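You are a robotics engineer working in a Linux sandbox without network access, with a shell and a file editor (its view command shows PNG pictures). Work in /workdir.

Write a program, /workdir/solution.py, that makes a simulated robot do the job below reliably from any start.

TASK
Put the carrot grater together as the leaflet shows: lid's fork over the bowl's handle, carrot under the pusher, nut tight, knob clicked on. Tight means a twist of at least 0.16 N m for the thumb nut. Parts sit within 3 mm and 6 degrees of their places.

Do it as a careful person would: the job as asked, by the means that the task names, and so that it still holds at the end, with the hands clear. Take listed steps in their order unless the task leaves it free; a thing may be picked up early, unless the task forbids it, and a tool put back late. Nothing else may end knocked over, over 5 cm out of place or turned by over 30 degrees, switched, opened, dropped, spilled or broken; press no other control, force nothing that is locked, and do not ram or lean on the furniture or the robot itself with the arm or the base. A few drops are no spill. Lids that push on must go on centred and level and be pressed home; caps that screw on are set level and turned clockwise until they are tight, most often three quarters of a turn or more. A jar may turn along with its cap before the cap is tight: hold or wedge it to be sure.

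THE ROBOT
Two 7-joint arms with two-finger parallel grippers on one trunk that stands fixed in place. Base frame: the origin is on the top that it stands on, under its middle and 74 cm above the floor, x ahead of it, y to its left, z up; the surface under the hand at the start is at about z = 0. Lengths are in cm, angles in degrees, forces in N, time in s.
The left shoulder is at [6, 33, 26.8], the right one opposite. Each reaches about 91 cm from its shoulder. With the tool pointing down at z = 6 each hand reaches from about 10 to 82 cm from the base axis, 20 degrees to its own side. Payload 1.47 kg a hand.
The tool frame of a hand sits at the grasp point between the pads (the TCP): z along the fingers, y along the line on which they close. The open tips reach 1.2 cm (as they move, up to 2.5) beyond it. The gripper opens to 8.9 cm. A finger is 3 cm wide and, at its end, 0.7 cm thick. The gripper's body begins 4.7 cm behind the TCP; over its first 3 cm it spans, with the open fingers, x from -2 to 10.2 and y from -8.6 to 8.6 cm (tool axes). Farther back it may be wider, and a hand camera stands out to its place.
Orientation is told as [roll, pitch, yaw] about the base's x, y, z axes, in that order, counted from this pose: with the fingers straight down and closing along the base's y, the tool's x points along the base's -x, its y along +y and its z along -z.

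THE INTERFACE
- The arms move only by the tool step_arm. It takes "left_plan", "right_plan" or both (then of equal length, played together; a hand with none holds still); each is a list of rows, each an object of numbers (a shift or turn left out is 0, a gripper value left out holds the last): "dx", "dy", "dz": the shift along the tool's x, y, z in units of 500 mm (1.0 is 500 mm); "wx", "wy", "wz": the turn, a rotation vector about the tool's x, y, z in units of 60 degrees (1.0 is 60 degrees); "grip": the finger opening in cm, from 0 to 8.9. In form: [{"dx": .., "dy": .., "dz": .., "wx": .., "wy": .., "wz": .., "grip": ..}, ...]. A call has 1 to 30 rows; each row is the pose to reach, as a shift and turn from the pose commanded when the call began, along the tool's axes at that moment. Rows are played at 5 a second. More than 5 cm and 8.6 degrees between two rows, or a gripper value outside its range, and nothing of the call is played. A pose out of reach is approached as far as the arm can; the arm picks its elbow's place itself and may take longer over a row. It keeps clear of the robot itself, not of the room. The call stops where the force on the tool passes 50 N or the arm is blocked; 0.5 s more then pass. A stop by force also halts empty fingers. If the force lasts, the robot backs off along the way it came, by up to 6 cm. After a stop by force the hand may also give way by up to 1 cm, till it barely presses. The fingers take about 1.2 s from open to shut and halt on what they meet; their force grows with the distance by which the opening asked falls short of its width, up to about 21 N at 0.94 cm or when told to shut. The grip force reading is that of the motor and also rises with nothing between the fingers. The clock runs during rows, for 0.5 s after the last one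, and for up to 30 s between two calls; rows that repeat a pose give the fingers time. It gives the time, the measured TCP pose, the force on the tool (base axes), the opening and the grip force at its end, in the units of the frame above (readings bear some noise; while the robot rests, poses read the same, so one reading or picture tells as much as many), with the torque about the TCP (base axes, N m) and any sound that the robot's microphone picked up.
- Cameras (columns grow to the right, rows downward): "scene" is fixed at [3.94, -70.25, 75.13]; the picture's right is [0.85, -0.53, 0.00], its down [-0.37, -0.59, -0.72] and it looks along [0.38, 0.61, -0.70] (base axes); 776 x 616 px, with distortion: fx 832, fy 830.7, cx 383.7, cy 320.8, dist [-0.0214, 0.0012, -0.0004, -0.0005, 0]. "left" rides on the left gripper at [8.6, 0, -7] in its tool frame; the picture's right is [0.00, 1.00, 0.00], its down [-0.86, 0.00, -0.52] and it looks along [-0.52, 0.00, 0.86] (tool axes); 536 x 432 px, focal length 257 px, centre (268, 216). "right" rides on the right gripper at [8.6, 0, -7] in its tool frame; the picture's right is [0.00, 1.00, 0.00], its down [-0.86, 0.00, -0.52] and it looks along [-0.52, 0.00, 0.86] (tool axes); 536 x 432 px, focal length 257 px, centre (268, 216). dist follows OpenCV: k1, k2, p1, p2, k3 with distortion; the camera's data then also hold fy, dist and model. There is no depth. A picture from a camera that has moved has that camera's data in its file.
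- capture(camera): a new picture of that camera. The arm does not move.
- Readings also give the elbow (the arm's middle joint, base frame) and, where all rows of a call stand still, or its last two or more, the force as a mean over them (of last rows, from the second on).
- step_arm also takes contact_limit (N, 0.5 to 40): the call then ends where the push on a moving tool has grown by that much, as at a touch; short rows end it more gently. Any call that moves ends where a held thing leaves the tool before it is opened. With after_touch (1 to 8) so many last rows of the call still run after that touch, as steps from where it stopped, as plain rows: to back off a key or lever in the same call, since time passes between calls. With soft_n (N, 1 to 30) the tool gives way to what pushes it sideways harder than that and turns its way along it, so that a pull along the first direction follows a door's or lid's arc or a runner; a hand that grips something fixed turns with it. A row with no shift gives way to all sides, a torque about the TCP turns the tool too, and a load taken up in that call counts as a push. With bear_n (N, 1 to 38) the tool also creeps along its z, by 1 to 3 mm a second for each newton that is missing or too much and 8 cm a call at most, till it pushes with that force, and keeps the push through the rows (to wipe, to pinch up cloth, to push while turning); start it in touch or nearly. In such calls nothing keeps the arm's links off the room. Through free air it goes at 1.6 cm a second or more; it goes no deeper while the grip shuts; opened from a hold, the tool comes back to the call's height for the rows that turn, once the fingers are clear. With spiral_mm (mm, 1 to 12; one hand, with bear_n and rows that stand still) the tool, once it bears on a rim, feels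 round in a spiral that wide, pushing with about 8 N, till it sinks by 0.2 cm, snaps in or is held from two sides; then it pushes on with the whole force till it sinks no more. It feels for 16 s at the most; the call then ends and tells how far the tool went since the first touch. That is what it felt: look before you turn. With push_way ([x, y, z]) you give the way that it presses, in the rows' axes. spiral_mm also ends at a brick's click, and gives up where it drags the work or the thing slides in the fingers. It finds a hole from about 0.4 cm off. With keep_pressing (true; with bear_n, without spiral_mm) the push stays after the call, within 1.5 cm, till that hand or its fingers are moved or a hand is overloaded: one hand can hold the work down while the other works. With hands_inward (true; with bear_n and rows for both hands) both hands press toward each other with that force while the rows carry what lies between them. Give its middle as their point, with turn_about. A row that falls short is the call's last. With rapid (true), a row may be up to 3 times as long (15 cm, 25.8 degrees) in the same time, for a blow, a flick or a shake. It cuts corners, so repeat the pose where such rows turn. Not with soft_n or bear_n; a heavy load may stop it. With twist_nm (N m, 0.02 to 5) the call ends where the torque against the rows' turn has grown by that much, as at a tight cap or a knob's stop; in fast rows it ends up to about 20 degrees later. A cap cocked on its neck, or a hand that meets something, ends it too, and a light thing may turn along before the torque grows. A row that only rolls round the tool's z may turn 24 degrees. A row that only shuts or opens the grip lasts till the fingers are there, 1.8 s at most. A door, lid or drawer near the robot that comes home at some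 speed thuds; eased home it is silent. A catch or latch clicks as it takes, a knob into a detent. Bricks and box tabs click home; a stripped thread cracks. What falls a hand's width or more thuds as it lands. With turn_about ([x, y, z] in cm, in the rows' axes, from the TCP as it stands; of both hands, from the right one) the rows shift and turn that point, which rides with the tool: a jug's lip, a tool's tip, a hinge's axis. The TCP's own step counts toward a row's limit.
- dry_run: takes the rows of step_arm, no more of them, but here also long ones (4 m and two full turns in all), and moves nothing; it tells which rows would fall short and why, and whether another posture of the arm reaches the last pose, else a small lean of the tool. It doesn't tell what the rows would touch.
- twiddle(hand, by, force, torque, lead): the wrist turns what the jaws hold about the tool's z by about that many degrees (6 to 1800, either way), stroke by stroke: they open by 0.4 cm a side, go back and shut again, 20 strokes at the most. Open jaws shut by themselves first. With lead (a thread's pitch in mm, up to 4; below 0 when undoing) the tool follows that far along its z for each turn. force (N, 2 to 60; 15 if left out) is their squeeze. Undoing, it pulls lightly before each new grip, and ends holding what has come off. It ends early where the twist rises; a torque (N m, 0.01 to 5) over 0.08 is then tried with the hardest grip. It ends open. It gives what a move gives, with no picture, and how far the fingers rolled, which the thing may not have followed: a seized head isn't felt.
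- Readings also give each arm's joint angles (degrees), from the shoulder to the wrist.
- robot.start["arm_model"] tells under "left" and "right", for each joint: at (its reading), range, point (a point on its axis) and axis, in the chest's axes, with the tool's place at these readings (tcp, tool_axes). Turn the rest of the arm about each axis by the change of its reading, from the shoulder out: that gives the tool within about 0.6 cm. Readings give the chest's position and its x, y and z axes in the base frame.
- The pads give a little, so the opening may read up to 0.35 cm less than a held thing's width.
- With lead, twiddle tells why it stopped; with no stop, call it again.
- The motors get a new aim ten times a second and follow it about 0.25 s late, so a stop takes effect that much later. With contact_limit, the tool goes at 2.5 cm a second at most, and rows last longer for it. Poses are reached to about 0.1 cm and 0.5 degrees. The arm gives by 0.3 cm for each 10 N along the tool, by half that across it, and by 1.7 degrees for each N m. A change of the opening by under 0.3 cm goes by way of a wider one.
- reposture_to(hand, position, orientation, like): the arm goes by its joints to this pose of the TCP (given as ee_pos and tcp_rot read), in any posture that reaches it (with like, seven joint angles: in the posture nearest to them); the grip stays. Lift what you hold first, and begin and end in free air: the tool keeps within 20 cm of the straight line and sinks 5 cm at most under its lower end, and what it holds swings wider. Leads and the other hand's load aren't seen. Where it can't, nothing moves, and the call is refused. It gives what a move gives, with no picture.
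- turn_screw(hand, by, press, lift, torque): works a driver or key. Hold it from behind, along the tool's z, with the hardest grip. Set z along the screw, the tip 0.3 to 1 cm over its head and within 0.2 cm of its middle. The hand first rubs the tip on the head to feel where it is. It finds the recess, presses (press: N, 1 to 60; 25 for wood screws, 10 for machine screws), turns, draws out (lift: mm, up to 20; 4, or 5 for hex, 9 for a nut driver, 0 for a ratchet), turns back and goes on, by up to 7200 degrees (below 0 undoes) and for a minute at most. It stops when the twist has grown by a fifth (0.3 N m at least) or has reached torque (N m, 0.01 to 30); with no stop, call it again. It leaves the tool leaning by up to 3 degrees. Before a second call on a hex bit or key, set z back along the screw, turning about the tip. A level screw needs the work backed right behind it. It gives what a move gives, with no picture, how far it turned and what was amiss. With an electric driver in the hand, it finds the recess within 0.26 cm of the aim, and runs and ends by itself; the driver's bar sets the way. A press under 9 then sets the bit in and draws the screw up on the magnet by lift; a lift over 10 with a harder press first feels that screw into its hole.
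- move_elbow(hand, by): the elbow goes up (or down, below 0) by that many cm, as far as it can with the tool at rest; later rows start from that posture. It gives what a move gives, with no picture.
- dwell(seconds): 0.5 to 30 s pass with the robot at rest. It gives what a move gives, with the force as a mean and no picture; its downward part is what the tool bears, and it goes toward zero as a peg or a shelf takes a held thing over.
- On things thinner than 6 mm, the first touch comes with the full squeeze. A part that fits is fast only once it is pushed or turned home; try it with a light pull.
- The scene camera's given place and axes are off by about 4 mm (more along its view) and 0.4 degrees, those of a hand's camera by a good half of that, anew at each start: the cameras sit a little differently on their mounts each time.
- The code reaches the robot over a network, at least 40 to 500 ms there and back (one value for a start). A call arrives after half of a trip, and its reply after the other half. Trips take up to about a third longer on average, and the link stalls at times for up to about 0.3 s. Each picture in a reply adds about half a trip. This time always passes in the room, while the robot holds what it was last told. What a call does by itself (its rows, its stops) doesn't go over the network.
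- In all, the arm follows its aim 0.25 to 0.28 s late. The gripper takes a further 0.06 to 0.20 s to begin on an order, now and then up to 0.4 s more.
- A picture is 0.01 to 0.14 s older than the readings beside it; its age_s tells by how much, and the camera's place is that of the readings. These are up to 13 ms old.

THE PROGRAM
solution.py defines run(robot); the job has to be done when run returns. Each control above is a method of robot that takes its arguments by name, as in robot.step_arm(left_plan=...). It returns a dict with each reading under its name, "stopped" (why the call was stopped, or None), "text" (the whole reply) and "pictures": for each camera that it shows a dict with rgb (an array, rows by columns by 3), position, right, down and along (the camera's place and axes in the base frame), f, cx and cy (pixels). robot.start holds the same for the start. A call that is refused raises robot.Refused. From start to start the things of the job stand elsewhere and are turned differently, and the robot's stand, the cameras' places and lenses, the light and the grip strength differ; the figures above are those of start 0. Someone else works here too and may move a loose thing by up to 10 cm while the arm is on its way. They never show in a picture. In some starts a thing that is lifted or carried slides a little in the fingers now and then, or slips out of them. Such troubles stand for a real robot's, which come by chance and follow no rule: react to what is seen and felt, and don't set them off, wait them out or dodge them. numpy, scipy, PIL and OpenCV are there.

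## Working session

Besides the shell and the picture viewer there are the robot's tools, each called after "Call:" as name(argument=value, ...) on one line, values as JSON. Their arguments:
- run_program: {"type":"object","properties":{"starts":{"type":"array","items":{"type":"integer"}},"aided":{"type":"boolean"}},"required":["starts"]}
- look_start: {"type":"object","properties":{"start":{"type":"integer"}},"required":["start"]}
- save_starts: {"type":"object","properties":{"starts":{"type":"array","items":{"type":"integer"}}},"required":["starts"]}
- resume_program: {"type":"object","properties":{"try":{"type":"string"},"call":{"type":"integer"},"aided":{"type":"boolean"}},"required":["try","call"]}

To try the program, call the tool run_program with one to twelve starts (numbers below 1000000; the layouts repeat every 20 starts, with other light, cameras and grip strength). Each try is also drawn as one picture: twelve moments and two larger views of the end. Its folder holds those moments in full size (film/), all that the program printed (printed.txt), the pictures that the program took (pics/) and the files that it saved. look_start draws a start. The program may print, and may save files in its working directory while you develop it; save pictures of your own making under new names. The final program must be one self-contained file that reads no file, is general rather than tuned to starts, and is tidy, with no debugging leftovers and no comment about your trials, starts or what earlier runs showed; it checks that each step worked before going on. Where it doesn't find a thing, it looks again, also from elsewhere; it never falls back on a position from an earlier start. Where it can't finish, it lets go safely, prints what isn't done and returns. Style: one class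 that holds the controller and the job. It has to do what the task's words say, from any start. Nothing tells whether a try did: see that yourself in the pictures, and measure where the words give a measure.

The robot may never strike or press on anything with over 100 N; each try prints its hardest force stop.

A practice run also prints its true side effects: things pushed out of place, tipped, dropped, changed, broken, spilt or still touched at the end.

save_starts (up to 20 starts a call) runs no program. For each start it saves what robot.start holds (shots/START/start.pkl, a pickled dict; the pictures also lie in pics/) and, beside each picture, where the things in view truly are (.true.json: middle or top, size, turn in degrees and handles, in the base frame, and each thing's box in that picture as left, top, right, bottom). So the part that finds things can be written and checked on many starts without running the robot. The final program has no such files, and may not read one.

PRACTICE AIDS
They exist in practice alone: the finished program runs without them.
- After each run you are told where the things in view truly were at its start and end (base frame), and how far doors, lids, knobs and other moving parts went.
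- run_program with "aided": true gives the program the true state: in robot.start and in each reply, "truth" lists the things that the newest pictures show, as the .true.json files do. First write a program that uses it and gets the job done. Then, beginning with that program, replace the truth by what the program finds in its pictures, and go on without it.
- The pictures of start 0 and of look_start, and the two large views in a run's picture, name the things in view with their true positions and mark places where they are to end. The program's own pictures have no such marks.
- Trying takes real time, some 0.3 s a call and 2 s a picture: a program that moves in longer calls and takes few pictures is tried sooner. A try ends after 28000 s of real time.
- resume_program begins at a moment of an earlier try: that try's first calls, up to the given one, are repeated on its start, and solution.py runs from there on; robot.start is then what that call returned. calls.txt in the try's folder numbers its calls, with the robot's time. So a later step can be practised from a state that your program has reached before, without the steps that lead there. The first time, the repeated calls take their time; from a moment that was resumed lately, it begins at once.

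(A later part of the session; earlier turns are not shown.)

```bash
cd /workdir; cut -c1-230 runs/030_start5/log.txt | sed -n 1,215p
```

```text
   0.0 > survey 
  22.5  #1 right [38.59 -6.15 26.57] h20 t-31
  24.6  #2 right [23.27 -6.88 26.12] h30 t-10
  28.1  #3 right [ 41.23 -35.03  26.61] h0 t-31
  31.1  #4 right [ 29.93 -45.5   24.63] h-20 t0
  31.1    settle rec [ 40.03 -16.85   1.15] y-93.8 l0.0 <3> = fit([ 39.41 -16.8    1.23] y-90.2 l0.0 s0.47 e1161 sc0.83) 
  31.1    settle rec [ 39.4  -16.8    1.27] y-90.2 l0.0 <3> = fit([ 39.41 -16.8    1.23] y-90.2 l0.0 s0.47 e1161 sc0.84) 
  31.1   find rec <4> = fit([ 39.41 -16.8    1.23] y-90.2 l0.0 s0.47 e1161 sc0.84) 
  31.1  locate bowl <4> = True 
  39.6   #5 right [ 39.27 -16.07  19.99] h-74 t-10
  46.1   #6 right [ 35.67 -16.54  20.01] h-4 t-31
  53.0   #7 right [ 40.55 -15.02  19.86] h56 t10
  59.5   #8 right [ 39.82 -17.43  19.99] h126 t-10
  59.5  calibrate right <4> = None [-0.39  0.03  0.23 -0.03 -0.05 -0.29] [ 39.19 -17.01   0.92] y-90.0 l0.0
  75.8  #9 left [44.28 35.04 26.53] h-0 t-31
  78.7  #10 left [47.12 10.46 26.79] h-40 t-31
  81.3  #11 left [27.12  5.   26.06] h-30 t-10
  84.8  #12 left [32.48 34.98 24.64] h0 t-0
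  94.0   #13 left [ 39.88 -16.62  19.94] h-156 t-10
 100.5   #14 left [ 38.99 -13.34  19.97] h-86 t-31
 107.4   #15 left [ 41.02 -17.96  19.95] h-26 t10
 114.0   #16 left [ 38.65 -17.47  19.98] h43 t-10
 114.0  calibrate left <4> = None [-0.18 -0.03  0.06 -0.05 -0.03  0.06] [ 39.18 -17.01   0.96] y-90.0 l0.0
 114.0    settle rec [25.57  2.94 -0.13] y-13.3 l0.0 <3> = fit([25.89  3.8   0.88] y-19.4 l0.0 s0.64 e1117 sc1.03) 
 114.0    settle rec [25.9   3.79  0.9 ] y-19.3 l0.0 <3> = fit([25.9   3.78  0.92] y-19.4 l0.0 s0.66 e1216 sc1.05) 
 114.0   find rec <8> = fit([25.9   3.78  0.92] y-19.4 l0.0 s0.66 e1216 sc1.05) 
 114.0  locate lid <8> = True 
 114.0    settle rec [ 12.91 -23.14   0.03] y60.5 l0.0 <3> = fit([ 12.9  -23.21  -0.06] y102.9 l1.9 s0.16 e545 sc0.40) 
 114.0    settle rec [ 49.59 -47.98   0.82] y-2.4 l0.0 <3> = fit([ 49.56 -47.92   1.04] y76.3 l0.0 s0.77 e365 sc1.14) 
 114.0   find rec <8> = fit([ 49.56 -47.92   1.04] y76.3 l0.0 s0.77 e365 sc1.14) 
 114.0  locate disc <8> = True 
 114.0    settle rec [44.33 13.59  1.05] y1.5 l0.0 <3> = fit([44.33 13.61  1.  ] y-1.8 l0.0 s0.71 e742 sc1.14) 
 114.0    settle rec [44.32 13.59  1.05] y87.0 l0.0 <3> = fit([44.33 13.61  1.  ] y88.4 l0.0 s0.71 e740 sc1.15) 
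 114.0   find rec <8> = fit([44.33 13.61  1.  ] y88.4 l0.0 s0.71 e740 sc1.15) 
 114.0  locate spindle <8> = True 
 114.0    settle rec [ 16.33 -27.3   -0.16] y133.2 l0.0 <3> = fit([ 16.1  -27.23  -0.25] y132.3 l3.9 s0.34 e305 sc0.59) 
 114.0    settle rec [ 12.46 -23.09  -0.04] y-46.5 l0.0 <3> = fit([ 12.46 -23.09  -0.04] y-46.4 l0.0 s0.64 e340 sc1.03) 
 114.0   find rec <8> = fit([ 12.46 -23.09  -0.04] y-46.4 l0.0 s0.64 e340 sc1.03) 
 114.0  locate crank <8> = True 
 114.0    settle rec [46.88 -3.81  0.95] y-2.9 l0.0 <3> = fit([46.88 -3.82  0.95] y6.4 l0.0 s0.78 e246 sc1.22) 
 114.0    settle rec [46.88 -3.81  0.95] y-7.2 l0.0 <3> = fit([46.88 -3.82  0.95] y0.8 l0.0 s0.78 e246 sc1.22) 
 114.0   find rec <8> = fit([46.88 -3.82  0.95] y0.8 l0.0 s0.78 e246 sc1.22) 
 114.0  locate pusher <8> = True 
 114.0    settle rec [ 26.51 -54.12   1.33] y47.5 l87.6 <3> = fit([ 26.43 -54.12   1.2 ] y45.0 l87.6 s0.19 e96 sc0.36) 
 114.0    settle rec [ 28.59 -52.32   0.18] y1.5 l0.0 <3> = fit([ 28.55 -52.35  -0.01] y9.8 l0.0 s0.56 e80 sc0.89) 
 114.0   find rec <8> = fit([ 28.55 -52.35  -0.01] y9.8 l0.0 s0.56 e80 sc0.89) 
 114.0  locate carrot <8> = True 
 114.0    settle rec [ 19.15 -42.02   0.65] y157.5 l87.5 <3> = fit([ 19.25 -42.05   0.83] y157.5 l91.7 s0.52 e52 sc0.89) 
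 114.0    settle rec [ 18.26 -41.6    0.01] y0.0 l0.0 <3> = fit([ 18.23 -41.59  -0.04] y0.0 l0.0 s0.63 e70 sc1.02) 
 114.0   find rec <8> = fit([ 18.23 -41.59  -0.04] y0.0 l0.0 s0.63 e70 sc1.02) 
 114.0  locate knob <8> = True 
 114.0    settle rec [44.61 14.37  1.85] y19.3 l0.0 <3> = fit([44.5  13.34  0.25] y20.2 l0.0 s0.40 e81 sc0.59) 
 114.0    settle rec [ 27.38 -20.64   1.01] y37.7 l0.0 <3> = fit([ 27.37 -20.67   0.97] y33.7 l0.0 s0.76 e280 sc1.19) 
 114.0   find rec <8> = fit([ 27.37 -20.67   0.97] y33.7 l0.0 s0.76 e280 sc1.19) 
 114.0  locate nut <8> = True 
 114.0 > install spindle
 114.0  > pick spindle
 114.0   plan spindle = plan(left [44.09 14.05 11.41] h-62 t-30 -> [ 38.74 -16.75  12.17] h-30 t-30 tip 3.4) 
 153.6   travel left [44.09 14.05 19.6 ] h-62 t-30 = None J [ 76 -34 -58 151 -17  26 -30] elbow z 52.49
 153.6   #17 left [44.03 14.09 19.63] h-62 t-30
 153.6   settle rec [44.33 13.61  1.  ] y88.4 l0.0 <1> = fit([44.25 13.64  0.97] y87.1 l0.0 s0.74 e192 sc1.11) 
 153.6   plan spindle = plan(left [44.02 14.09 11.38] h-63 t-30 -> [ 38.74 -16.75  12.17] h-30 t-30 tip 3.4) 
 161.0   #18 left [44.03 14.09 11.42] h-63 t-30
 161.0   settle rec [44.25 13.64  0.97] y87.1 l0.0 <1> = fit([44.23 13.64  0.97] y88.8 l0.0 s0.71 e328 sc0.99) 
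 163.4   set_grip left 0 = None 1.16 F 27.8
 167.0   #19 left [44.03 14.01 19.6 ] h-63 t-30 TRUE [44.3, 13.5, 16.9] y88.0 t0
 167.0   held [-0.03  0.03 -0.   -0.11 -0.02  0.18] s0.58 [-0.09  0.09  0.04 -1.07 -0.05  1.38] s0.58 e228
 167.0  > insert 
 179.6   #20 left [ 38.88 -16.7   16.88] h-31 t-30 TRUE [39.3, -17.0, 14.2] y120.0 t0
 179.6   refit bowl <1> <1> = fit([ 39.17 -16.99   0.96] y-90.2 l0.0 s0.81 e321) 
 179.6   held [ 0.01  0.02  0.01 -0.14  0.14  0.05] s0.57 [ 0.04  0.09 -0.09 -0.77 -0.2   0.54] s0.58 e228
 187.4   play left <29> = False {'contact_limit': 2.5} at [ 38.79 -16.72  12.22] h-31 t-30 err [-0.01  0.    0.  ] F [-0.8, 0.1, -0.4] T [0.05, 0.03, 0.0] g 1.16 stopped in row 28 (left hand): the force on the tool changed  H -0.0
 187.4  > let_go 
 190.4  > inspect left spindle
 195.4   #21 left [ 39.15 -16.95  22.95] h-60 t-0
 199.3   #22 left [ 39.23 -17.05  22.97] h15 t-0
 203.3   travel left [ 39.17 -16.99  22.96] h90 t-0 = None J [ 89  32 -44  82  23  75 133] elbow z 49.62
 203.3   #23 left [ 39.22 -16.95  22.96] h90 t0
 203.3   refit bowl <3> = fit([ 39.17 -17.     0.96] y-90.2 l0.0 s0.80 e1154) 
 203.3   refit spindle <3> = fit([ 39.2  -16.99   1.76] y120.7 l0.1 s0.72 e704) 
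 203.3  inspect  = True 
 203.3 > install disc
 203.3  > pick disc
 216.3    travel left [26.57 57.51 32.  ] h50 t-0 = None J [ 29 -60 -46 127 -39 100  43] elbow z 44.85
 218.0   plan disc = plan(right [ 49.08 -47.93   4.42] h1 t-30 -> [ 38.83 -17.35   9.14] h46 t-30 tip 5.2) 
 225.2   travel right [ 49.08 -47.93   9.42] h1 t-30 = None J [ 29   3 -43 146  75  10 -87] elbow z 55.83
 225.2   #24 right [ 48.85 -47.8    9.54] h1 t-30
 225.2   settle rec [ 49.56 -47.92   1.04] y76.3 l0.0 <1> = fit([ 49.62 -47.89   0.97] y85.4 l0.0 s0.76 e246 sc1.13) 
 225.2   plan disc = plan(right [ 49.14 -47.98   4.35] h10 t-30 -> [ 38.83 -17.35   9.14] h46 t-30 tip 5.2) 
 231.7   #25 right [ 49.02 -47.95   4.34] h10 t-30
 231.7   settle rec [ 49.62 -47.89   0.97] y85.4 l0.0 <1> = fit([ 49.6  -47.88   0.99] y85.1 l0.0 s0.78 e240 sc1.15) 
 233.8   set_grip right 0 = None 2.9 F 28.5
 236.4   #26 right [ 49.14 -47.96   9.31] h10 t-30 TRUE [49.7, -47.9, 6.7] y85.0 t0
 236.4   held [ 0.01 -0.02  0.01  0.07 -0.22  0.07] s0.78 [-0.31 -0.01  0.35 -0.55 -0.77  1.43] s0.54 e229
 236.4  > insert 
 249.2   #27 right [ 38.81 -17.46  22.07] h46 t-30 TRUE [39.2, -17.0, 19.4] y121.0 t0
 249.2   refit spindle <1> <1> = fit([ 39.2  -16.99   1.76] y120.7 l0.1 s0.00 e0) 
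 249.2   held [-0.   -0.01 -0.01 -0.06  0.03 -0.02] s0.76 [-0.34 -0.01  0.35  0.48 -0.01 -1.11] s0.58 e231
 264.1   play right <72> = False {'contact_limit': 2.5} at [ 38.77 -17.44  10.44] h46 t-30 err [-0.    0.01  0.01] F [-0.1, -0.1, -0.4] T [0.01, 0.0, -0.05] g 2.9 stopped in row 30 (right hand): the force on the tool change  H 1.3
 265.1   #28 right [ 38.75 -17.44  10.9 ] h46 t-30 TRUE [39.2, -17.0, 8.3] y121.0 t0
 265.1   refit bowl <1> <1> = fit([ 39.19 -17.03   0.96] y-90.2 l0.0 s0.70 e216) 
 265.1   held [ 0.01  0.   -0.    0.04 -0.04  0.01] s0.73 [-0.34  0.01  0.41 -0.   -0.62  0.04] s0.58 e204
 269.2   play right <20> = False {'contact_limit': 2.5} at [ 38.81 -17.42  10.44] h46 t-30 err [0.02 0.05 0.01] F [-0.6, 0.4, 0.7] T [-0.02, 0.0, 0.0] g 2.9 stopped in row 9 (right hand): the force on the tool changed  H 1.32
 270.2   #29 right [ 38.77 -17.57  10.89] h46 t-30 TRUE [39.2, -17.2, 8.3] y121.0 t0
 270.2   refit bowl <1> <1> = fit([ 39.16 -17.01   0.95] y-90.2 l0.0 s0.70 e216) 
 270.2   held [-0.    0.   -0.   -0.01 -0.01 -0.01] s0.75 [-0.34  0.    0.42 -1.31 -0.56  2.17] s0.60 e196
 274.3   play right <21> = False {'contact_limit': 2.5} at [ 38.82 -17.46  10.44] h49 t-30 err [0.03 0.02 0.01] F [-0.2, 0.0, 0.6] T [-0.03, -0.01, -0.01] g 2.9 stopped in row 9 (right hand): the force on the tool changed  H 1.33
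 275.4   #30 right [ 38.81 -17.46  10.91] h49 t-30 TRUE [39.2, -17.0, 8.3] y124.0 t0
 275.4   refit bowl <1> <1> = fit([ 39.21 -16.99   0.94] y-90.2 l0.0 s0.85 e216) 
 275.4   held [-0.    0.   -0.    0.07 -0.01  0.04] s0.74 [-0.35 -0.    0.41 -0.67 -0.31  1.01] s0.57 e204
 281.6   play right <21> = False {'contact_limit': 2.5} at [ 38.81 -17.37   9.18] h42 t-30 err [-0.   -0.01 -0.01] F [-0.7, 0.4, 0.7] T [-0.04, 0.01, 0.0] g 2.9 stopped in row 18 (right hand): the force on the tool change  H 0.08
 281.6  > let_go 
 285.0  > inspect right disc
 290.4   #31 right [ 39.25 -16.99  22.94] h90 t-0
 294.4   #32 right [ 39.29 -16.98  23.06] h15 t-0
 298.3   #33 right [ 39.21 -17.01  22.87] h-60 t-0
 298.3   refit bowl <3> = fit([ 39.19 -17.02   0.93] y-90.1 l0.0 s0.77 e1147) 
 298.3   refit spindle <3> = fit([ 39.19 -16.98   1.76] y-153.3 l0.0 s0.68 e369) 
 298.3   refit disc <3> = fit([ 39.2  -16.99   5.72] y114.5 l0.4 s0.73 e836) 
 298.3  inspect  = True 
 298.3 > install lid
 298.3  > pick lid
 298.3   plan lid = plan(right [21.55  5.31  5.26] h116 t-0 -> [ 39.2  -12.4   10.68] h45 t-0 tip 5.9) 
 312.8   #34 right [21.44  5.11 10.18] h116 t0
 312.8   settle rec [25.9   3.78  0.92] y-19.4 l0.0 <1> = fit([25.92  3.77  0.95] y-19.5 l0.0 s0.67 e527 sc0.99) 
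 312.8   plan lid = plan(right [21.57  5.31  5.29] h115 t0 -> [ 39.2  -12.4   10.68] h45 t-0 tip 5.9) 
 318.2   #35 right [21.56  5.33  5.37] h116 t0
 318.2   settle rec [25.92  3.77  0.95] y-19.5 l0.0 <1> = fit([25.89  3.79  0.98] y-19.7 l0.1 s0.71 e447 sc1.03) 
 320.5   set_grip right 0 = None 3.86 F 28.1
 323.1   #36 right [21.66  5.37 10.37] h116 t-0 TRUE [26.7, 3.6, 8.7] y-19.0 t0
 323.1   held [-0.02  0.01  0.01 -0.11 -0.21 -0.3 ] s0.60 [-0.02  0.01  0.02 -0.12 -0.26 -0.45] s0.60 e408
 323.1  > insert 
 335.3   #37 right [ 39.25 -12.34  21.88] h45 t-0 TRUE [39.2, -17.6, 20.2] y-90.0 t1
 335.3   refit spindle <1> <1> = fit([ 39.19 -16.98   1.76] y-153.3 l0.0 s0.00 e0) 
 335.3   held [-0.   -0.    0.    0.03  0.07  0.05] s0.51 [-0.03 -0.01  0.34  0.5   1.29 -0.71] s0.46 e405
 352.4   play right <69> = False {'contact_limit': 2.5} at [ 39.24 -12.42  10.76] h45 t-0 err [ 0.02 -0.01 -0.  ] F [1.1, -0.1, 0.4] T [0.07, -0.05, 0.02] g 3.86 stopped in row 8 (right hand): the force on the tool changed  H 0.02
 352.4  > let_go 
 355.4  > inspect right lid
 359.4   #38 right [ 39.27 -16.99  22.98] h90 t-0
 363.4   #39 right [ 39.25 -17.    23.  ] h15 t0
 367.3   #40 right [ 39.24 -17.01  22.91] h-60 t-0
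 367.3   refit bowl <3> = fit([ 39.2  -16.97   0.93] y-90.0 l0.0 s0.76 e68) 
 367.3   refit spindle <3> = fit([ 39.19 -16.98   1.76] y-149.6 l0.0 s0.68 e349) 
 367.3   refit lid <3> = fit([ 39.21 -17.04   6.31] y-90.3 l0.2 s0.71 e1524) 
 367.3  inspect  = True 
 367.3 > install carrot
 367.3  > pick carrot
 367.3   plan carrot = plan(right [ 28.55 -52.35   3.96] h-35 t-0 -> [ 39.24 -12.43   9.98] h30 t-0 tip 5.0) 
 378.1   #41 right [ 28.44 -52.38   9.03] h-35 t-0
 378.1   settle rec [ 28.55 -52.35  -0.01] y9.8 l0.0 <1> = fit([ 28.59 -52.34  -0.03] y4.2 l0.0 s0.55 e116 sc0.94) 
 378.1   plan carrot = plan(right [ 28.59 -52.34   3.94] h-41 t-0 -> [ 39.24 -12.43   9.98] h30 t-0 tip 5.0) 
 383.9   #42 right [ 28.63 -52.34   3.98] h-41 t-0
 383.9   settle rec [ 28.59 -52.34  -0.03] y4.2 l0.0 <1> = fit([ 28.56 -52.28  -0.02] y0.4 l0.0 s0.74 e141 sc1.06) 
 385.8   set_grip right 0 = None 2.71 F 27.9
 388.4   #43 right [ 28.68 -52.36   8.95] h-41 t-0 TRUE [28.6, -52.3, 6.9] y65.0 t0
 388.4   held [ 0.02 -0.01  0.   -0.19  0.25 -0.  ] s0.69 [ 0.04 -0.01 -0.01 -0.24  0.39 -0.62] s0.70 e118
 388.4  > insert 
 406.9   #44 right [ 39.34 -12.4   17.38] h34 t-0 TRUE [39.3, -12.4, 15.3] y139.0 t0
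 406.9   refit lid <1> <1> = fit([ 39.22 -17.08   6.3 ] y-90.5 l0.2 s0.61 e486) 
 406.9   held [ 0.03  0.01 -0.02  0.02  0.13 -0.  ] s0.58 [ 0.07  0.   -0.06  0.08  0.27  1.17] s0.61 e118
 413.9   play right <22> = True {'contact_limit': 2.5} at [ 39.36 -12.4   14.51] h34 t0 err [0.02 0.01 0.01] F [-0.4, -0.5, -1.1] T [-0.03, -0.02, -0.01] g 2.69   H 4.46
 413.9  > let_go 
 417.0  > inspect right carrot
 421.6   #45 right [ 39.2  -16.92  22.99] h90 t0
 425.6   #46 right [ 39.29 -16.96  22.92] h15 t0
 429.5   #47 right [ 39.16 -16.92  22.82] h-60 t0
 429.5   refit bowl <3> = fit([ 39.2  -16.98   0.93] y-90.0 l0.0 s0.77 e68) 
 429.5   refit spindle <3> = fit([ 39.19 -16.98   1.76] y-152.6 l0.1 s0.65 e356) 
 429.5   refit lid <3> = fit([ 39.21 -17.05   6.3 ] y-90.3 l0.2 s0.74 e1476) 
 429.5   refit carrot <3> = fit([ 39.31 -12.52   6.02] y74.8 l0.3 s0.45 e110) 
 429.5  inspect  = True 
 429.5 > install pusher
 429.5  > pick pusher
 429.5   plan pusher = plan(right [46.7  -3.92  6.25] h31 t-15 -> [ 39.08 -12.57  15.1 ] h45 t-15 tip 6.0) 
 441.4   #48 right [46.64 -3.91 11.28] h31 t-15
 441.4   settle rec [46.88 -3.82  0.95] y0.8 l0.0 <1> = fit([46.92 -3.79  0.96] y0.3 l0.0 s0.64 e143 sc0.99) 
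 441.4   plan pusher = plan(right [46.74 -3.89  6.26] h30 t-15 -> [ 39.08 -12.57  15.1 ] h45 t-15 tip 6.0) 
 446.8   #49 right [46.76 -3.87  6.2 ] h30 t-15
 446.8   settle rec [46.92 -3.79  0.96] y0.3 l0.0 <1> = fit([46.95 -3.76  0.96] y-0.1 l0.0 s0.62 e164 sc0.87) 
 448.8   set_grip right 0 = None 3.79 F 27.2
 451.3   #50 right [46.77 -3.97 11.33] h30 t-15 TRUE [46.9, -3.9, 8.3] y-153.0 t0
 451.3   held [-0.05 -0.    0.04 -0.02 -0.07 -0.01] s0.43 [-0.19 -0.03  0.14  0.48 -0.59 -0.2 ] s0.55 e162
 451.3  > insert 
 458.4   #51 right [ 39.16 -12.49  18.56] h45 t-16 TRUE [39.3, -12.4, 15.5] y-138.0 t1
 458.4   refit lid <1> <1> = fit([ 39.21 -17.07   6.36] y-90.5 l0.2 s0.74 e338) 
 458.4   held [ 0.01  0.    0.   -0.53  0.24 -0.15] s0.53 [ 0.01  0.03  0.01 -0.95  0.6  -0.8 ] s0.55 e158
 463.8   play right <24> = False {'contact_limit': 2.5} at [ 39.27 -12.52  16.87] h45 t-16 err [0.06 0.02 0.01] F [-0.5, 0.5, 0.3] T [-0.01, 0.01, 0.02] g 3.79 stopped in row 15 (right hand): the force on the tool change  H 1.56
 464.8   #52 right [ 39.27 -12.53  17.29] h45 t-16 TRUE [39.4, -12.4, 14.2] y-138.0 t1
 464.8   refit lid <1> <1> = fit([ 39.22 -17.06   6.36] y-90.4 l0.3 s0.70 e326) 
 464.8   held [ 0.    0.01  0.01 -0.27  0.23 -0.08] s0.51 [-0.02  0.03  0.06 -0.52  0.47 -0.23] s0.47 e157
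 471.4   play right <20> = True {'contact_limit': 2.5} at [ 39.22 -12.52  15.07] h45 t-15 err [-0.    0.01 -0.  ] F [0.5, -0.1, 0.6] T [0.05, -0.02, 0.03] g 3.79   H -0.25
 471.4  > let_go 
 474.2  > inspect right pusher
 478.8   #53 right [ 39.22 -17.03  22.85] h90 t0
 482.8   #54 right [ 39.25 -17.    22.89] h15 t0
 486.8   #55 right [ 39.14 -16.98  22.97] h-60 t-0
 486.8   refit bowl <3> = fit([ 39.18 -16.99   0.93] y-90.1 l0.0 s0.74 e68) 
 486.8   refit spindle <3> = fit([ 39.19 -16.98   1.76] y-152.7 l0.1 s0.66 e355) 
 486.8   refit lid <3> = fit([ 39.22 -17.01   6.31] y-90.5 l0.3 s0.72 e1142) 
 486.8   refit pusher <3> = fit([ 39.32 -12.31   9.74] y6.8 l1.1 s0.72 e357) 
 486.8  inspect  = True 
 486.8 > install crank
 486.8  > pick crank
 486.8   plan crank = plan(right [ 12.34 -22.6    3.12] h104 t30 -> [ 39.21 -16.45  17.72] h87 t30 tip 4.6) 
 502.9   #56 right [ 12.33 -22.53   8.19] h103 t30
 502.9   settle rec [ 12.46 -23.09  -0.04] y-46.4 l0.0 <1> = fit([ 12.48 -23.11  -0.04] y-46.5 l0.0 s0.48 e239 sc0.86) 
 502.9   plan crank = plan(right [ 12.36 -22.62   3.11] h104 t30 -> [ 39.21 -16.45  17.72] h87 t30 tip 4.6) 
 508.2   #57 right [ 12.37 -22.62   3.07] h103 t30
 508.2   settle rec [ 12.48 -23.11  -0.04] y-46.5 l0.0 <1> = fit([ 12.45 -23.06  -0.04] y-47.6 l0.0 s0.48 e160 sc0.81) 
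 510.4   set_grip right 0 = None 2.4 F 27.8
 513.0   #58 right [ 12.38 -22.61   8.18] h103 t30 TRUE [14.3, -25.2, 6.4] y-49.0 t1
 513.0   held [-0.03 -0.01  0.01  0.02  0.21  0.01] s0.69 [-0.19 -0.02  0.2   0.65 -0.12  0.52] s0.69 e120
 513.0  > insert 
 526.6   #59 right [ 39.12 -16.43  21.71] h88 t30 TRUE [40.3, -19.5, 19.9] y-64.0 t0
 526.6   refit spindle <1> <1> = fit([ 39.19 -16.98   1.76] y-152.4 l0.6 s0.76 e149) 
```

```bash
cd /workdir; cut -c1-250 runs/030_start5/log.txt | sed -n 215,410p | grep -v "settle\|  held\|^ *[0-9.]* *held" | cut -c1-215
```

```text
 526.6   refit spindle <1> <1> = fit([ 39.19 -16.98   1.76] y-152.4 l0.6 s0.76 e149) 
 536.6   play right <36> = False {'contact_limit': 2.5} at [ 39.24 -16.37  17.7 ] h89 t30 err [ 0.02 -0.06  0.01] F [0.5, 0.5, 0.5] T [0.01, 0.0, 0.0] g 2.4 stopped in row 5 (right hand): the force on the tool chang
 538.8  > let_go 
 541.4  > inspect right crank
 546.4   #60 right [ 39.17 -16.97  22.88] h90 t0
 550.4   #61 right [ 39.08 -16.98  22.95] h15 t0
 554.4   #62 right [ 39.16 -16.97  22.9 ] h-60 t-0
 554.4   refit bowl <3> = fit([ 39.19 -16.99   0.93] y-90.0 l0.0 s0.73 e56) 
 554.4   refit spindle <3> = fit([ 39.19 -16.98   1.76] y-106.4 l0.0 s0.56 e113) 
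 554.4   refit lid <3> = fit([ 39.2  -16.97   6.3 ] y-90.6 l0.4 s0.69 e1064) 
 554.4   refit crank <3> = fit([ 39.21 -16.98  14.56] y-86.0 l2.9 s0.62 e781) 
 554.4  inspect  = True 
 554.4 > install nut
 554.4  > pick nut
 554.4   plan nut = plan(right [ 27.37 -20.67   3.7 ] h49 t-0 -> [ 39.18 -16.99  19.29] h30 t0 tip 4.7) 
 566.5   #63 right [ 27.28 -20.49   8.68] h48 t-0
 566.5   plan nut = plan(right [ 27.36 -20.58   3.7 ] h48 t-0 -> [ 39.18 -16.99  19.29] h30 t0 tip 4.7) 
 571.9   #64 right [ 27.41 -20.59   3.72] h48 t0
 574.2   > search nut
 579.9    #65 right [ 29.95 -19.14  23.69] h30 t-15
 579.9     find rec <1> = fit([ 27.37 -20.63   0.96] y34.3 l0.0 s0.59 e72 sc0.92) 
 579.9    locate nut <1> = True 
 579.9   plan nut = plan(right [ 27.37 -20.63   3.7 ] h49 t-0 -> [ 39.18 -16.99  19.29] h30 t0 tip 4.7) 
 587.1   #66 right [ 27.37 -20.52   8.72] h49 t0
 587.1   plan nut = plan(right [ 27.39 -20.61   3.7 ] h50 t-0 -> [ 39.18 -16.99  19.29] h30 t0 tip 4.7) 
 592.4   #67 right [ 27.41 -20.63   3.73] h50 t0
 594.8   > search nut
 600.2    #68 right [ 30.02 -19.18  23.62] h30 t-15
 600.2     find rec <1> = fit([ 27.34 -20.64   0.96] y32.4 l0.0 s0.52 e71 sc0.84) 
 600.2    locate nut <1> = True 
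 600.2   plan nut = plan(right [ 27.34 -20.64   3.7 ] h47 t-0 -> [ 39.18 -16.99  19.29] h30 t0 tip 4.7) 
 606.9   #69 right [ 27.39 -20.77   8.65] h47 t0
 606.9   plan nut = plan(right [ 27.39 -20.61   3.7 ] h49 t-0 -> [ 39.18 -16.99  19.29] h30 t0 tip 4.7) 
 612.3   #70 right [ 27.43 -20.64   3.76] h49 t-0
 614.5   > search nut
 620.1    #71 right [ 29.93 -19.17  23.64] h30 t-15
 620.1     find rec <1> = fit([ 27.35 -20.62   0.96] y33.8 l0.0 s0.56 e72 sc0.89) 
 620.1    locate nut <1> = True 
 620.1   plan nut = plan(right [ 27.35 -20.62   3.7 ] h49 t-0 -> [ 39.18 -16.99  19.29] h30 t0 tip 4.7) 
 627.8   #72 right [ 27.47 -20.52   8.75] h49 t0
 627.8   plan nut = plan(right [ 27.39 -20.61   3.7 ] h49 t-0 -> [ 39.18 -16.99  19.29] h30 t0 tip 4.7) 
 632.9   #73 right [ 27.37 -20.54   3.77] h49 t0
 635.2   > search nut
 640.8    #74 right [ 29.95 -19.13  23.63] h30 t-15
 640.8     find rec <1> = fit([ 27.34 -20.63   0.96] y-9.4 l0.0 s0.54 e70 sc0.85) 
 640.8    locate nut <1> = True 
 640.8   plan nut = plan(right [ 27.34 -20.63   3.7 ] h51 t-0 -> [ 39.18 -16.99  19.29] h30 t0 tip 4.7) 
 647.9   #75 right [ 27.42 -20.59   8.65] h50 t-0
 647.9   plan nut = plan(right [ 27.4 -20.6   3.7] h49 t-0 -> [ 39.18 -16.99  19.29] h30 t0 tip 4.7) 
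 652.9   #76 right [ 27.43 -20.78   3.71] h49 t-0
 655.2   > search nut
 660.8    #77 right [ 29.89 -19.11  23.65] h30 t-15
 660.8     find rec <1> = fit([ 27.39 -20.63   0.96] y32.7 l0.0 s0.49 e71 sc0.79) 
 660.8    locate nut <1> = True 
 660.8  PRINT the fingers did not get round the nut; trying again
 660.8  > search nut
 662.6   #78 right [ 29.89 -19.11  23.65] h30 t-15
 662.6    find rec <1> = fit([ 27.39 -20.64   0.96] y33.6 l0.0 s0.58 e71 sc0.91) 
 662.6   locate nut <1> = True 
 662.6  > pick nut
 662.6   plan nut = plan(right [ 27.39 -20.64   3.7 ] h49 t-0 -> [ 39.18 -16.99  19.29] h30 t0 tip 4.7) 
 670.1   #79 right [ 27.34 -20.7    8.74] h48 t-0
 670.1   plan nut = plan(right [ 27.37 -20.61   3.7 ] h50 t-0 -> [ 39.18 -16.99  19.29] h30 t0 tip 4.7) 
 675.1   #80 right [ 27.35 -20.65   3.66] h50 t-0
 677.4   set_grip right 0 = None 2.49 F 27.5
 680.0   #81 right [ 27.4  -20.53   8.72] h50 t-0 TRUE [27.5, -20.5, 6.7] y-11.0 t0
 680.0  > insert 
 689.2   #82 right [ 39.18 -17.1   21.37] h29 t0 TRUE [39.2, -17.0, 19.4] y-32.0 t3
 689.2   refit spindle <1> <1> = fit([ 39.19 -16.98   1.76] y-106.4 l0.5 s0.51 e39) 
 695.3   play right <21> = False {'contact_limit': 2.5} at [ 39.17 -17.06  19.35] h29 t0 err [0.06 0.01 0.  ] F [0.0, -0.2, 0.0] T [-0.09, -0.03, 0.01] g 2.44 stopped in row 20 (right hand): the force on the tool ch
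 695.3  > let_go 
 697.7  > inspect right nut
 702.7   #83 right [ 39.2  -17.    22.91] h90 t-0
 706.6   #84 right [ 39.23 -16.98  22.97] h15 t0
 710.6   #85 right [ 39.15 -17.03  23.  ] h-60 t-0
 710.6   refit bowl <3> = fit([ 39.17 -16.99   0.93] y-90.0 l0.0 s0.69 e58) 
 710.6   refit spindle <3> = fit([ 39.19 -16.98   1.76] y-83.5 l0.2 s0.61 e50) 
 710.6   refit lid <3> = fit([ 39.2  -16.97   6.27] y-90.7 l0.5 s0.72 e1018) 
 710.6   refit crank <3> = fit([ 39.23 -16.93  14.54] y-88.4 l3.7 s0.70 e565) 
 710.6   refit nut <3> = fit([ 39.2  -16.94  16.6 ] y12.0 l0.3 s0.64 e523) 
 710.6  inspect  = True 
 710.6 > tighten 
 710.6  > straddle 
 724.5  straddle  = [ 39.54 -28.13  16.14] h-88 t60 
 739.1  set_grip left 0 = None 2.61 F 28.1
 742.4  play left <12> = True {'twist_nm': 0.23} at [ 39.24 -16.96  19.31] h-66 t-0 err [ 0.01 -0.02  0.05] F [-0.1, 0.0, 0.3] T [0.0, 0.03, 0.03] g 2.61  
 753.6  set_grip left 0 = None 2.5 F 27.9
 756.8  play left <12> = True {'twist_nm': 0.23} at [ 39.25 -16.92  19.26] h-66 t-0 err [0.02 0.02 0.03] F [0.0, -0.5, 0.2] T [0.02, 0.04, 0.02] g 2.43  
 767.8  set_grip left 0 = None 2.56 F 28.3
 771.0  play left <12> = True {'twist_nm': 0.23} at [ 39.26 -16.96  19.17] h-67 t0 err [ 0.02 -0.02 -0.02] F [0.4, 0.4, 2.8] T [0.04, -0.02, -0.02] g 2.56  
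 782.1  set_grip left 0 = None 2.55 F 28.0
 785.3  play left <12> = True {'twist_nm': 0.23} at [ 39.23 -16.93  19.1 ] h-66 t-0 err [-0.    0.01 -0.05] F [0.4, 0.1, 0.5] T [0.0, 0.01, 0.0] g 2.55  
 796.5  set_grip left 0 = None 2.41 F 28.6
 799.9  play left <12> = True {'twist_nm': 0.23} at [ 39.24 -16.94  19.09] h-66 t-0 err [ 0.01  0.   -0.04] F [0.2, 0.4, -0.1] T [0.04, 0.02, 0.0] g 2.41  
 810.9  set_grip left 0 = None 2.57 F 27.8
 814.1  play left <12> = True {'twist_nm': 0.23} at [ 39.26 -16.93  19.05] h-66 t-0 err [ 0.02  0.01 -0.05] F [0.5, -0.8, 0.0] T [0.01, -0.04, 0.04] g 2.57  
 825.2  set_grip left 0 = None 2.54 F 28.3
 828.4  play left <12> = True {'twist_nm': 0.23} at [ 39.27 -16.93  19.11] h-66 t-0 err [0.03 0.01 0.03] F [-0.5, 0.2, -0.4] T [0.0, 0.0, 0.0] g 2.54  
 839.8  set_grip left 0 = None 2.45 F 28.1
 843.0  play left <12> = True {'twist_nm': 0.23} at [ 39.22 -16.92  19.  ] h-66 t-0 err [-0.01  0.02 -0.04] F [-0.3, 0.0, 0.7] T [-0.03, -0.05, 0.0] g 2.45  
 854.0  set_grip left 0 = None 2.58 F 27.7
 857.2  play left <12> = True {'twist_nm': 0.23} at [ 39.21 -16.95  19.03] h-67 t-0 err [-0.02 -0.01  0.01] F [-0.4, -0.2, 0.1] T [-0.13, 0.06, 0.01] g 2.58  
 868.3  set_grip left 0 = None 2.55 F 27.9
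 871.5  play left <12> = True {'twist_nm': 0.23} at [ 39.21 -16.95  19.01] h-66 t-0 err [-0.02 -0.01  0.02] F [0.1, 0.3, 1.9] T [-0.01, -0.07, 0.0] g 2.51  
 882.4  set_grip left 0 = None 2.46 F 28.0
 885.6  play left <12> = True {'twist_nm': 0.23} at [ 39.2  -16.97  18.96] h-66 t0 err [-0.03 -0.03  0.01] F [0.5, -0.3, 0.0] T [0.04, -0.02, 0.0] g 2.46  
 896.6  set_grip left 0 = None 2.59 F 28.1
 899.8  play left <12> = True {'twist_nm': 0.23} at [ 39.19 -16.98  18.92] h-66 t-0 err [-0.04 -0.03 -0.  ] F [0.1, -0.2, 0.9] T [-0.03, 0.01, 0.0] g 2.59  
 910.9  set_grip left 0 = None 2.53 F 27.8
 914.0  play left <12> = True {'twist_nm': 0.23} at [ 39.23 -16.93  18.9 ] h-66 t-0 err [-0.    0.01  0.01] F [0.6, -0.4, -0.3] T [0.04, -0.03, 0.03] g 2.53  
 924.9  set_grip left 0 = None 2.47 F 28.3
 928.1  play left <12> = True {'twist_nm': 0.23} at [ 39.22 -16.99  18.81] h-66 t-0 err [-0.01 -0.04 -0.05] F [-0.6, 0.6, 1.0] T [-0.04, 0.01, 0.03] g 2.47  
 939.5  set_grip left 0 = None 2.62 F 28.4
 942.7  play left <12> = True {'twist_nm': 0.23} at [ 39.27 -16.94  18.83] h-66 t-0 err [ 0.03  0.   -0.  ] F [1.1, 0.0, 0.0] T [-0.01, 0.02, 0.02] g 2.62  
 953.9  set_grip left 0 = None 2.51 F 27.4
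 957.0  play left <12> = True {'twist_nm': 0.23} at [ 39.17 -16.9   18.8 ] h-66 t0 err [-0.05  0.03 -0.  ] F [0.8, 0.9, 0.3] T [-0.01, 0.0, 0.01] g 2.45  
 968.5  set_grip left 0 = None 2.55 F 28.1
 971.7  play left <12> = True {'twist_nm': 0.23} at [ 39.23 -17.    18.75] h-66 t-0 err [-0.   -0.05 -0.05] F [-0.6, -0.6, 0.3] T [-0.02, 0.06, 0.07] g 2.55  
 982.6  set_grip left 0 = None 2.54 F 27.9
 985.8  play left <12> = True {'twist_nm': 0.23} at [ 39.28 -16.98  18.85] h-66 t-0 err [ 0.04 -0.03  0.04] F [0.0, 0.1, 2.5] T [-0.01, 0.04, -0.04] g 2.54  
 997.0  set_grip left 0 = None 2.41 F 27.9
1002.2  play left <12> = False {'twist_nm': 0.23} at [ 39.28 -17.01  18.94] h-58 t-0 err [ 0.04 -0.06  0.11] F [-0.3, -0.7, 1.5] T [-0.03, -0.04, -0.06] g 2.41 stopped in row 12 (left hand): the torque grew by the a
1012.3  set_grip left 0 = None 2.59 F 27.6
1014.0  play left <12> = False {'twist_nm': 0.23} at [ 39.36 -16.99  18.9 ] h26 t-0 err [ 0.11 -0.04  0.06] F [0.0, -0.3, -0.4] T [0.01, 0.01, 0.0] g 2.4 stopped in row 4 (left hand): the torque grew by the amount  
1019.8  set_grip left 0 = None 2.59 F 27.8
1020.9  play left <12> = False {'twist_nm': 0.23} at [ 39.46 -16.94  18.9 ] h45 t0 err [0.19 0.   0.05] F [-0.2, -0.3, 0.0] T [-0.07, 0.06, -0.01] g 2.59 stopped in row 3 (left hand): the torque grew by the amount  
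1025.9  set_grip left 0 = None 2.56 F 27.9
1027.0  play left <12> = False {'twist_nm': 0.23} at [ 39.46 -16.96  18.85] h42 t0 err [ 0.19 -0.02  0.01] F [-0.4, -1.4, 0.5] T [-0.01, 0.02, 0.01] g 2.56 stopped in row 3 (left hand): the torque grew by the amount
1032.6  set_grip left 0 = None 2.4 F 27.9
1033.7  play left <12> = False {'twist_nm': 0.23} at [ 39.49 -16.93  18.86] h43 t0 err [0.22 0.01 0.02] F [-0.3, 0.1, 0.7] T [-0.08, 0.02, 0.03] g 2.4 stopped in row 3 (left hand): the torque grew by the amount  
1038.7  set_grip left 0 = None 2.51 F 28.0
1040.0  play left <12> = False {'twist_nm': 0.23} at [ 39.47 -16.97  18.82] h32 t0 err [ 0.2  -0.03 -0.01] F [-0.7, -1.0, -0.6] T [-0.05, 0.0, -0.05] g 2.43 stopped in row 4 (left hand): the torque grew by the amoun
1045.7  set_grip left 0 = None 2.61 F 27.6
1047.2  play left <12> = False {'twist_nm': 0.23} at [ 39.51 -16.95  18.85] h23 t0 err [ 0.24 -0.01  0.01] F [0.3, 0.7, 1.1] T [-0.02, -0.01, -0.01] g 2.41 stopped in row 4 (left hand): the torque grew by the amount
1053.2  set_grip left 0 = None 2.55 F 27.9
1054.3  play left <12> = False {'twist_nm': 0.23} at [ 39.55 -16.9   18.8 ] h47 t0 err [ 0.26  0.03 -0.03] F [-3.3, 0.5, 0.4] T [-0.1, 0.07, -0.11] g 2.62 stopped in row 3 (left hand): the torque grew by the amount 
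1058.9  set_grip left 0 = None 2.54 F 28.1
1059.9  play left <12> = False {'twist_nm': 0.23} at [ 39.43 -17.02  18.83] h46 t0 err [ 0.15 -0.07 -0.01] F [-2.6, 1.1, 0.0] T [0.04, 0.04, -0.13] g 2.6 stopped in row 3 (left hand): the torque grew by the amount  
1064.8  set_grip left 0 = None 2.5 F 28.1
1065.7  play left <12> = False {'twist_nm': 0.23} at [ 39.63 -16.94  18.75] h48 t0 err [ 0.31  0.   -0.07] F [-2.2, -0.3, -0.4] T [-0.03, 0.07, -0.02] g 2.44 stopped in row 2 (left hand): the torque grew by the amou
1070.2  set_grip left 0 = None 2.39 F 27.5
1071.2  play left <12> = False {'twist_nm': 0.23} at [ 39.49 -16.9   18.82] h47 t0 err [ 0.2   0.03 -0.02] F [-2.4, 1.2, -0.3] T [0.03, -0.01, -0.09] g 2.39 stopped in row 2 (left hand): the torque grew by the amoun
1076.0  set_grip left 0 = None 2.52 F 28.1
1077.2  play left <12> = False {'twist_nm': 0.23} at [ 39.42 -16.95  18.78] h40 t0 err [ 0.16 -0.01 -0.05] F [-2.5, 1.6, 0.3] T [0.0, -0.05, -0.12] g 2.4 stopped in row 3 (left hand): the torque grew by the amount  
1082.5  set_grip left 0 = None 2.58 F 28.1
1083.7  play left <12> = False {'twist_nm': 0.23} at [ 39.39 -16.94  18.76] h34 t0 err [ 0.13  0.   -0.07] F [-1.7, 0.5, 0.0] T [-0.05, -0.06, -0.09] g 2.41 stopped in row 3 (left hand): the torque grew by the amoun
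1089.2  set_grip left 0 = None 2.62 F 27.6
1090.6  play left <12> = False {'twist_nm': 0.23} at [ 39.43 -16.94  18.74] h32 t0 err [ 0.17  0.   -0.08] F [-1.6, 1.0, 0.1] T [-0.01, -0.09, -0.05] g 2.38 stopped in row 3 (left hand): the torque grew by the amoun
1096.3  set_grip left 0 = None 2.59 F 27.9
1097.8  play left <12> = False {'twist_nm': 0.23} at [ 39.41 -16.92  18.75] h30 t0 err [ 0.15  0.02 -0.07] F [-1.7, 0.9, 0.2] T [-0.05, -0.05, -0.04] g 2.39 stopped in row 3 (left hand): the torque grew by the amoun
1103.3  set_grip left 0 = None 2.6 F 27.8
1104.9  play left <12> = False {'twist_nm': 0.23} at [ 39.31 -16.91  18.74] h28 t-0 err [ 0.07  0.03 -0.08] F [-2.1, 1.1, 1.3] T [-0.05, -0.1, -0.06] g 2.39 stopped in row 3 (left hand): the torque grew by the amoun
1110.7  set_grip left 0 = None 2.58 F 27.8
1111.7  play left <12> = False {'twist_nm': 0.23} at [ 39.13 -16.97  18.78] h49 t0 err [-0.09 -0.03 -0.05] F [-2.3, 1.1, 0.0] T [-0.08, -0.07, -0.12] g 2.54 stopped in row 2 (left hand): the torque grew by the amoun
1116.5  set_grip left 0 = None 2.63 F 27.8
1117.5  play left <12> = False {'twist_nm': 0.23} at [ 39.06 -16.93  18.78] h49 t0 err [-0.15  0.01 -0.05] F [-3.4, 0.6, 1.2] T [-0.11, -0.07, -0.21] g 2.56 stopped in row 2 (left hand): the torque grew by the amoun
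1122.0  set_grip left 0 = None 2.59 F 28.2
1122.9  play left <12> = False {'twist_nm': 0.23} at [ 39.15 -16.95  18.78] h49 t0 err [-0.08 -0.01 -0.05] F [-4.4, 0.8, -0.3] T [-0.13, -0.04, -0.21] g 2.57 stopped in row 2 (left hand): the torque grew by the amou
1128.2  set_grip left 0 = None 2.59 F 28.3
1130.0  play left <12> = False {'twist_nm': 0.23} at [ 39.42 -16.88  18.78] h26 t0 err [ 0.16  0.05 -0.05] F [-2.2, 0.3, -0.3] T [-0.05, -0.08, -0.15] g 2.4 stopped in row 4 (left hand): the torque grew by the amoun
1135.8  set_grip left 0 = None 2.58 F 27.6
1136.7  play left <12> = False {'twist_nm': 0.23} at [ 39.26 -16.9   18.82] h47 t0 err [ 0.01  0.03 -0.02] F [-3.9, 1.1, 0.5] T [-0.06, -0.04, -0.16] g 2.58 stopped in row 2 (left hand): the torque grew by the amoun
1141.2  set_grip left 0 = None 2.59 F 27.8
1142.2  play left <12> = False {'twist_nm': 0.23} at [ 39.34 -16.86  18.81] h48 t0 err [ 0.08  0.06 -0.03] F [-2.6, 1.4, -0.2] T [-0.09, -0.01, -0.17] g 2.62 stopped in row 2 (left hand): the torque grew by the amou
1153.2   play left <39> = False {} at [33.52 53.81 31.47] h51 t-0 err [0. 0. 0.] F [0.0, -0.6, 0.1] T [-0.03, -0.01, 0.03] g 3.97  
1153.2 PRINT Not done: the left hand found no way
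1153.2 PRINT touches {'spindle': 1, 'disc': 4, 'lid': 1, 'pusher': 1, 'crank': 1, 'nut': 1} real 2991
```

View /workdir/runs/030_start5/film.png

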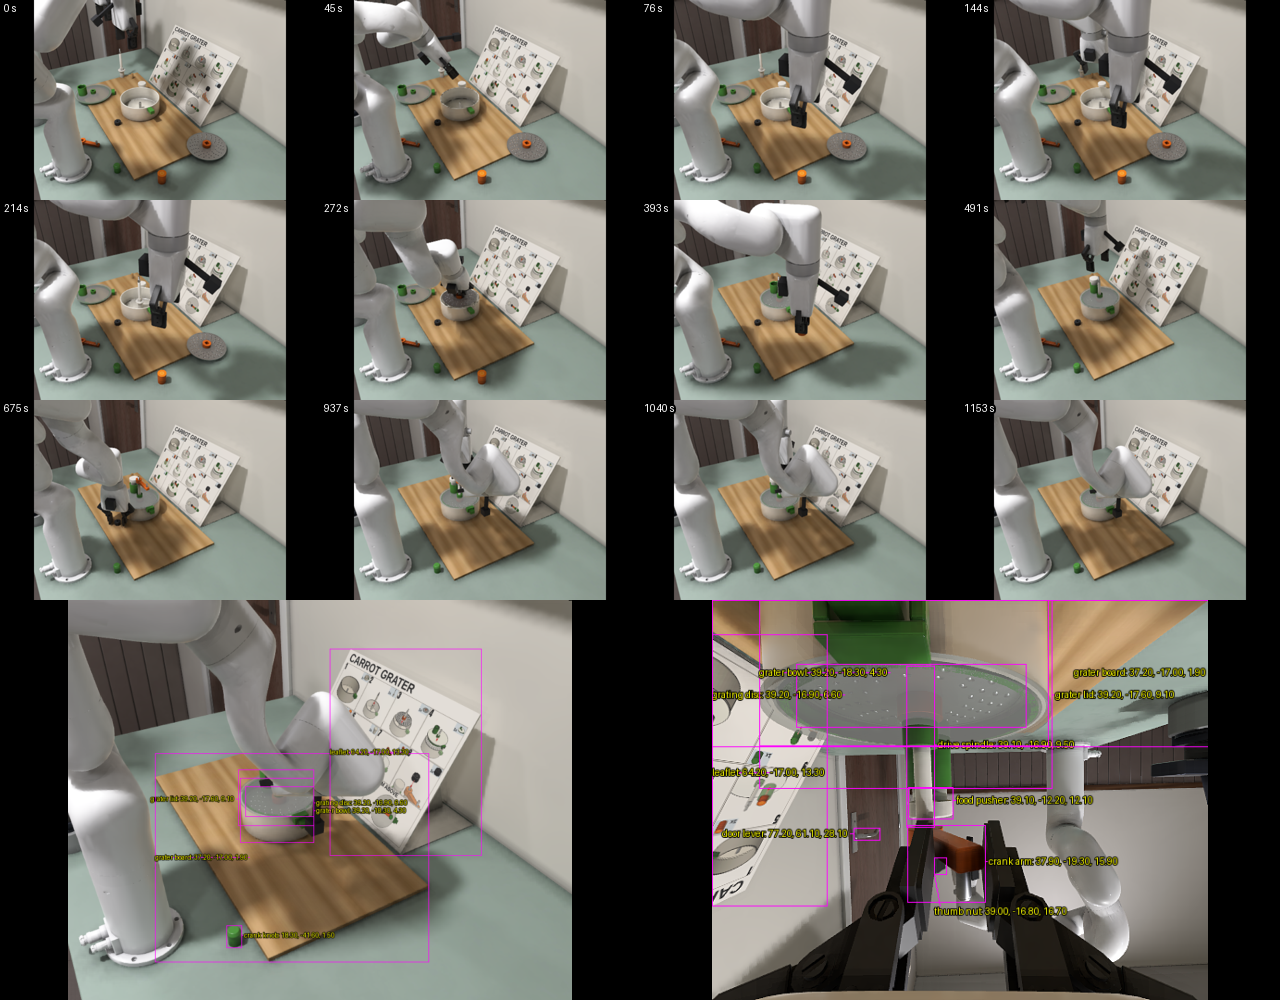

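```bash
cd /workdir; ls runs/030_start5/film; tail -n 125 runs/030_start5/calls.txt | head -30 | cut -c1-250; cat runs/030_start5/printed.txt | tail -20
```

```text
00_0s.png
01_45s.png
02_76s.png
03_144s.png
04_214s.png
05_272s.png
06_393s.png
07_491s.png
08_675s.png
09_937s.png
10_1040s.png
11_1153s.png
452 966.9 s step_arm
453 968.5 s step_arm
454 971.7 s step_arm
455 972.8 s dwell
456 974.0 s step_arm
457 980.6 s step_arm
458 981.4 s step_arm
459 982.6 s step_arm
460 985.8 s step_arm
461 987.0 s dwell
462 988.2 s step_arm
463 994.9 s step_arm
464 995.6 s step_arm
465 997.0 s step_arm
466 1002.2 s step_arm
467 1003.3 s dwell
468 1004.5 s step_arm
469 1010.9 s step_arm
470 1012.3 s step_arm
471 1014.0 s step_arm
472 1015.0 s dwell
473 1016.2 s step_arm
474 1018.4 s step_arm
475 1019.8 s step_arm
476 1020.9 s step_arm
477 1021.9 s dwell
478 1023.1 s step_arm
479 1024.5 s step_arm
480 1025.9 s step_arm
481 1027.0 s step_arm
the fingers did not get round the nut; trying again
Not done: the left hand found no way
touches {'spindle': 1, 'disc': 4, 'lid': 1, 'pusher': 1, 'crank': 1, 'nut': 1} real 2991
```

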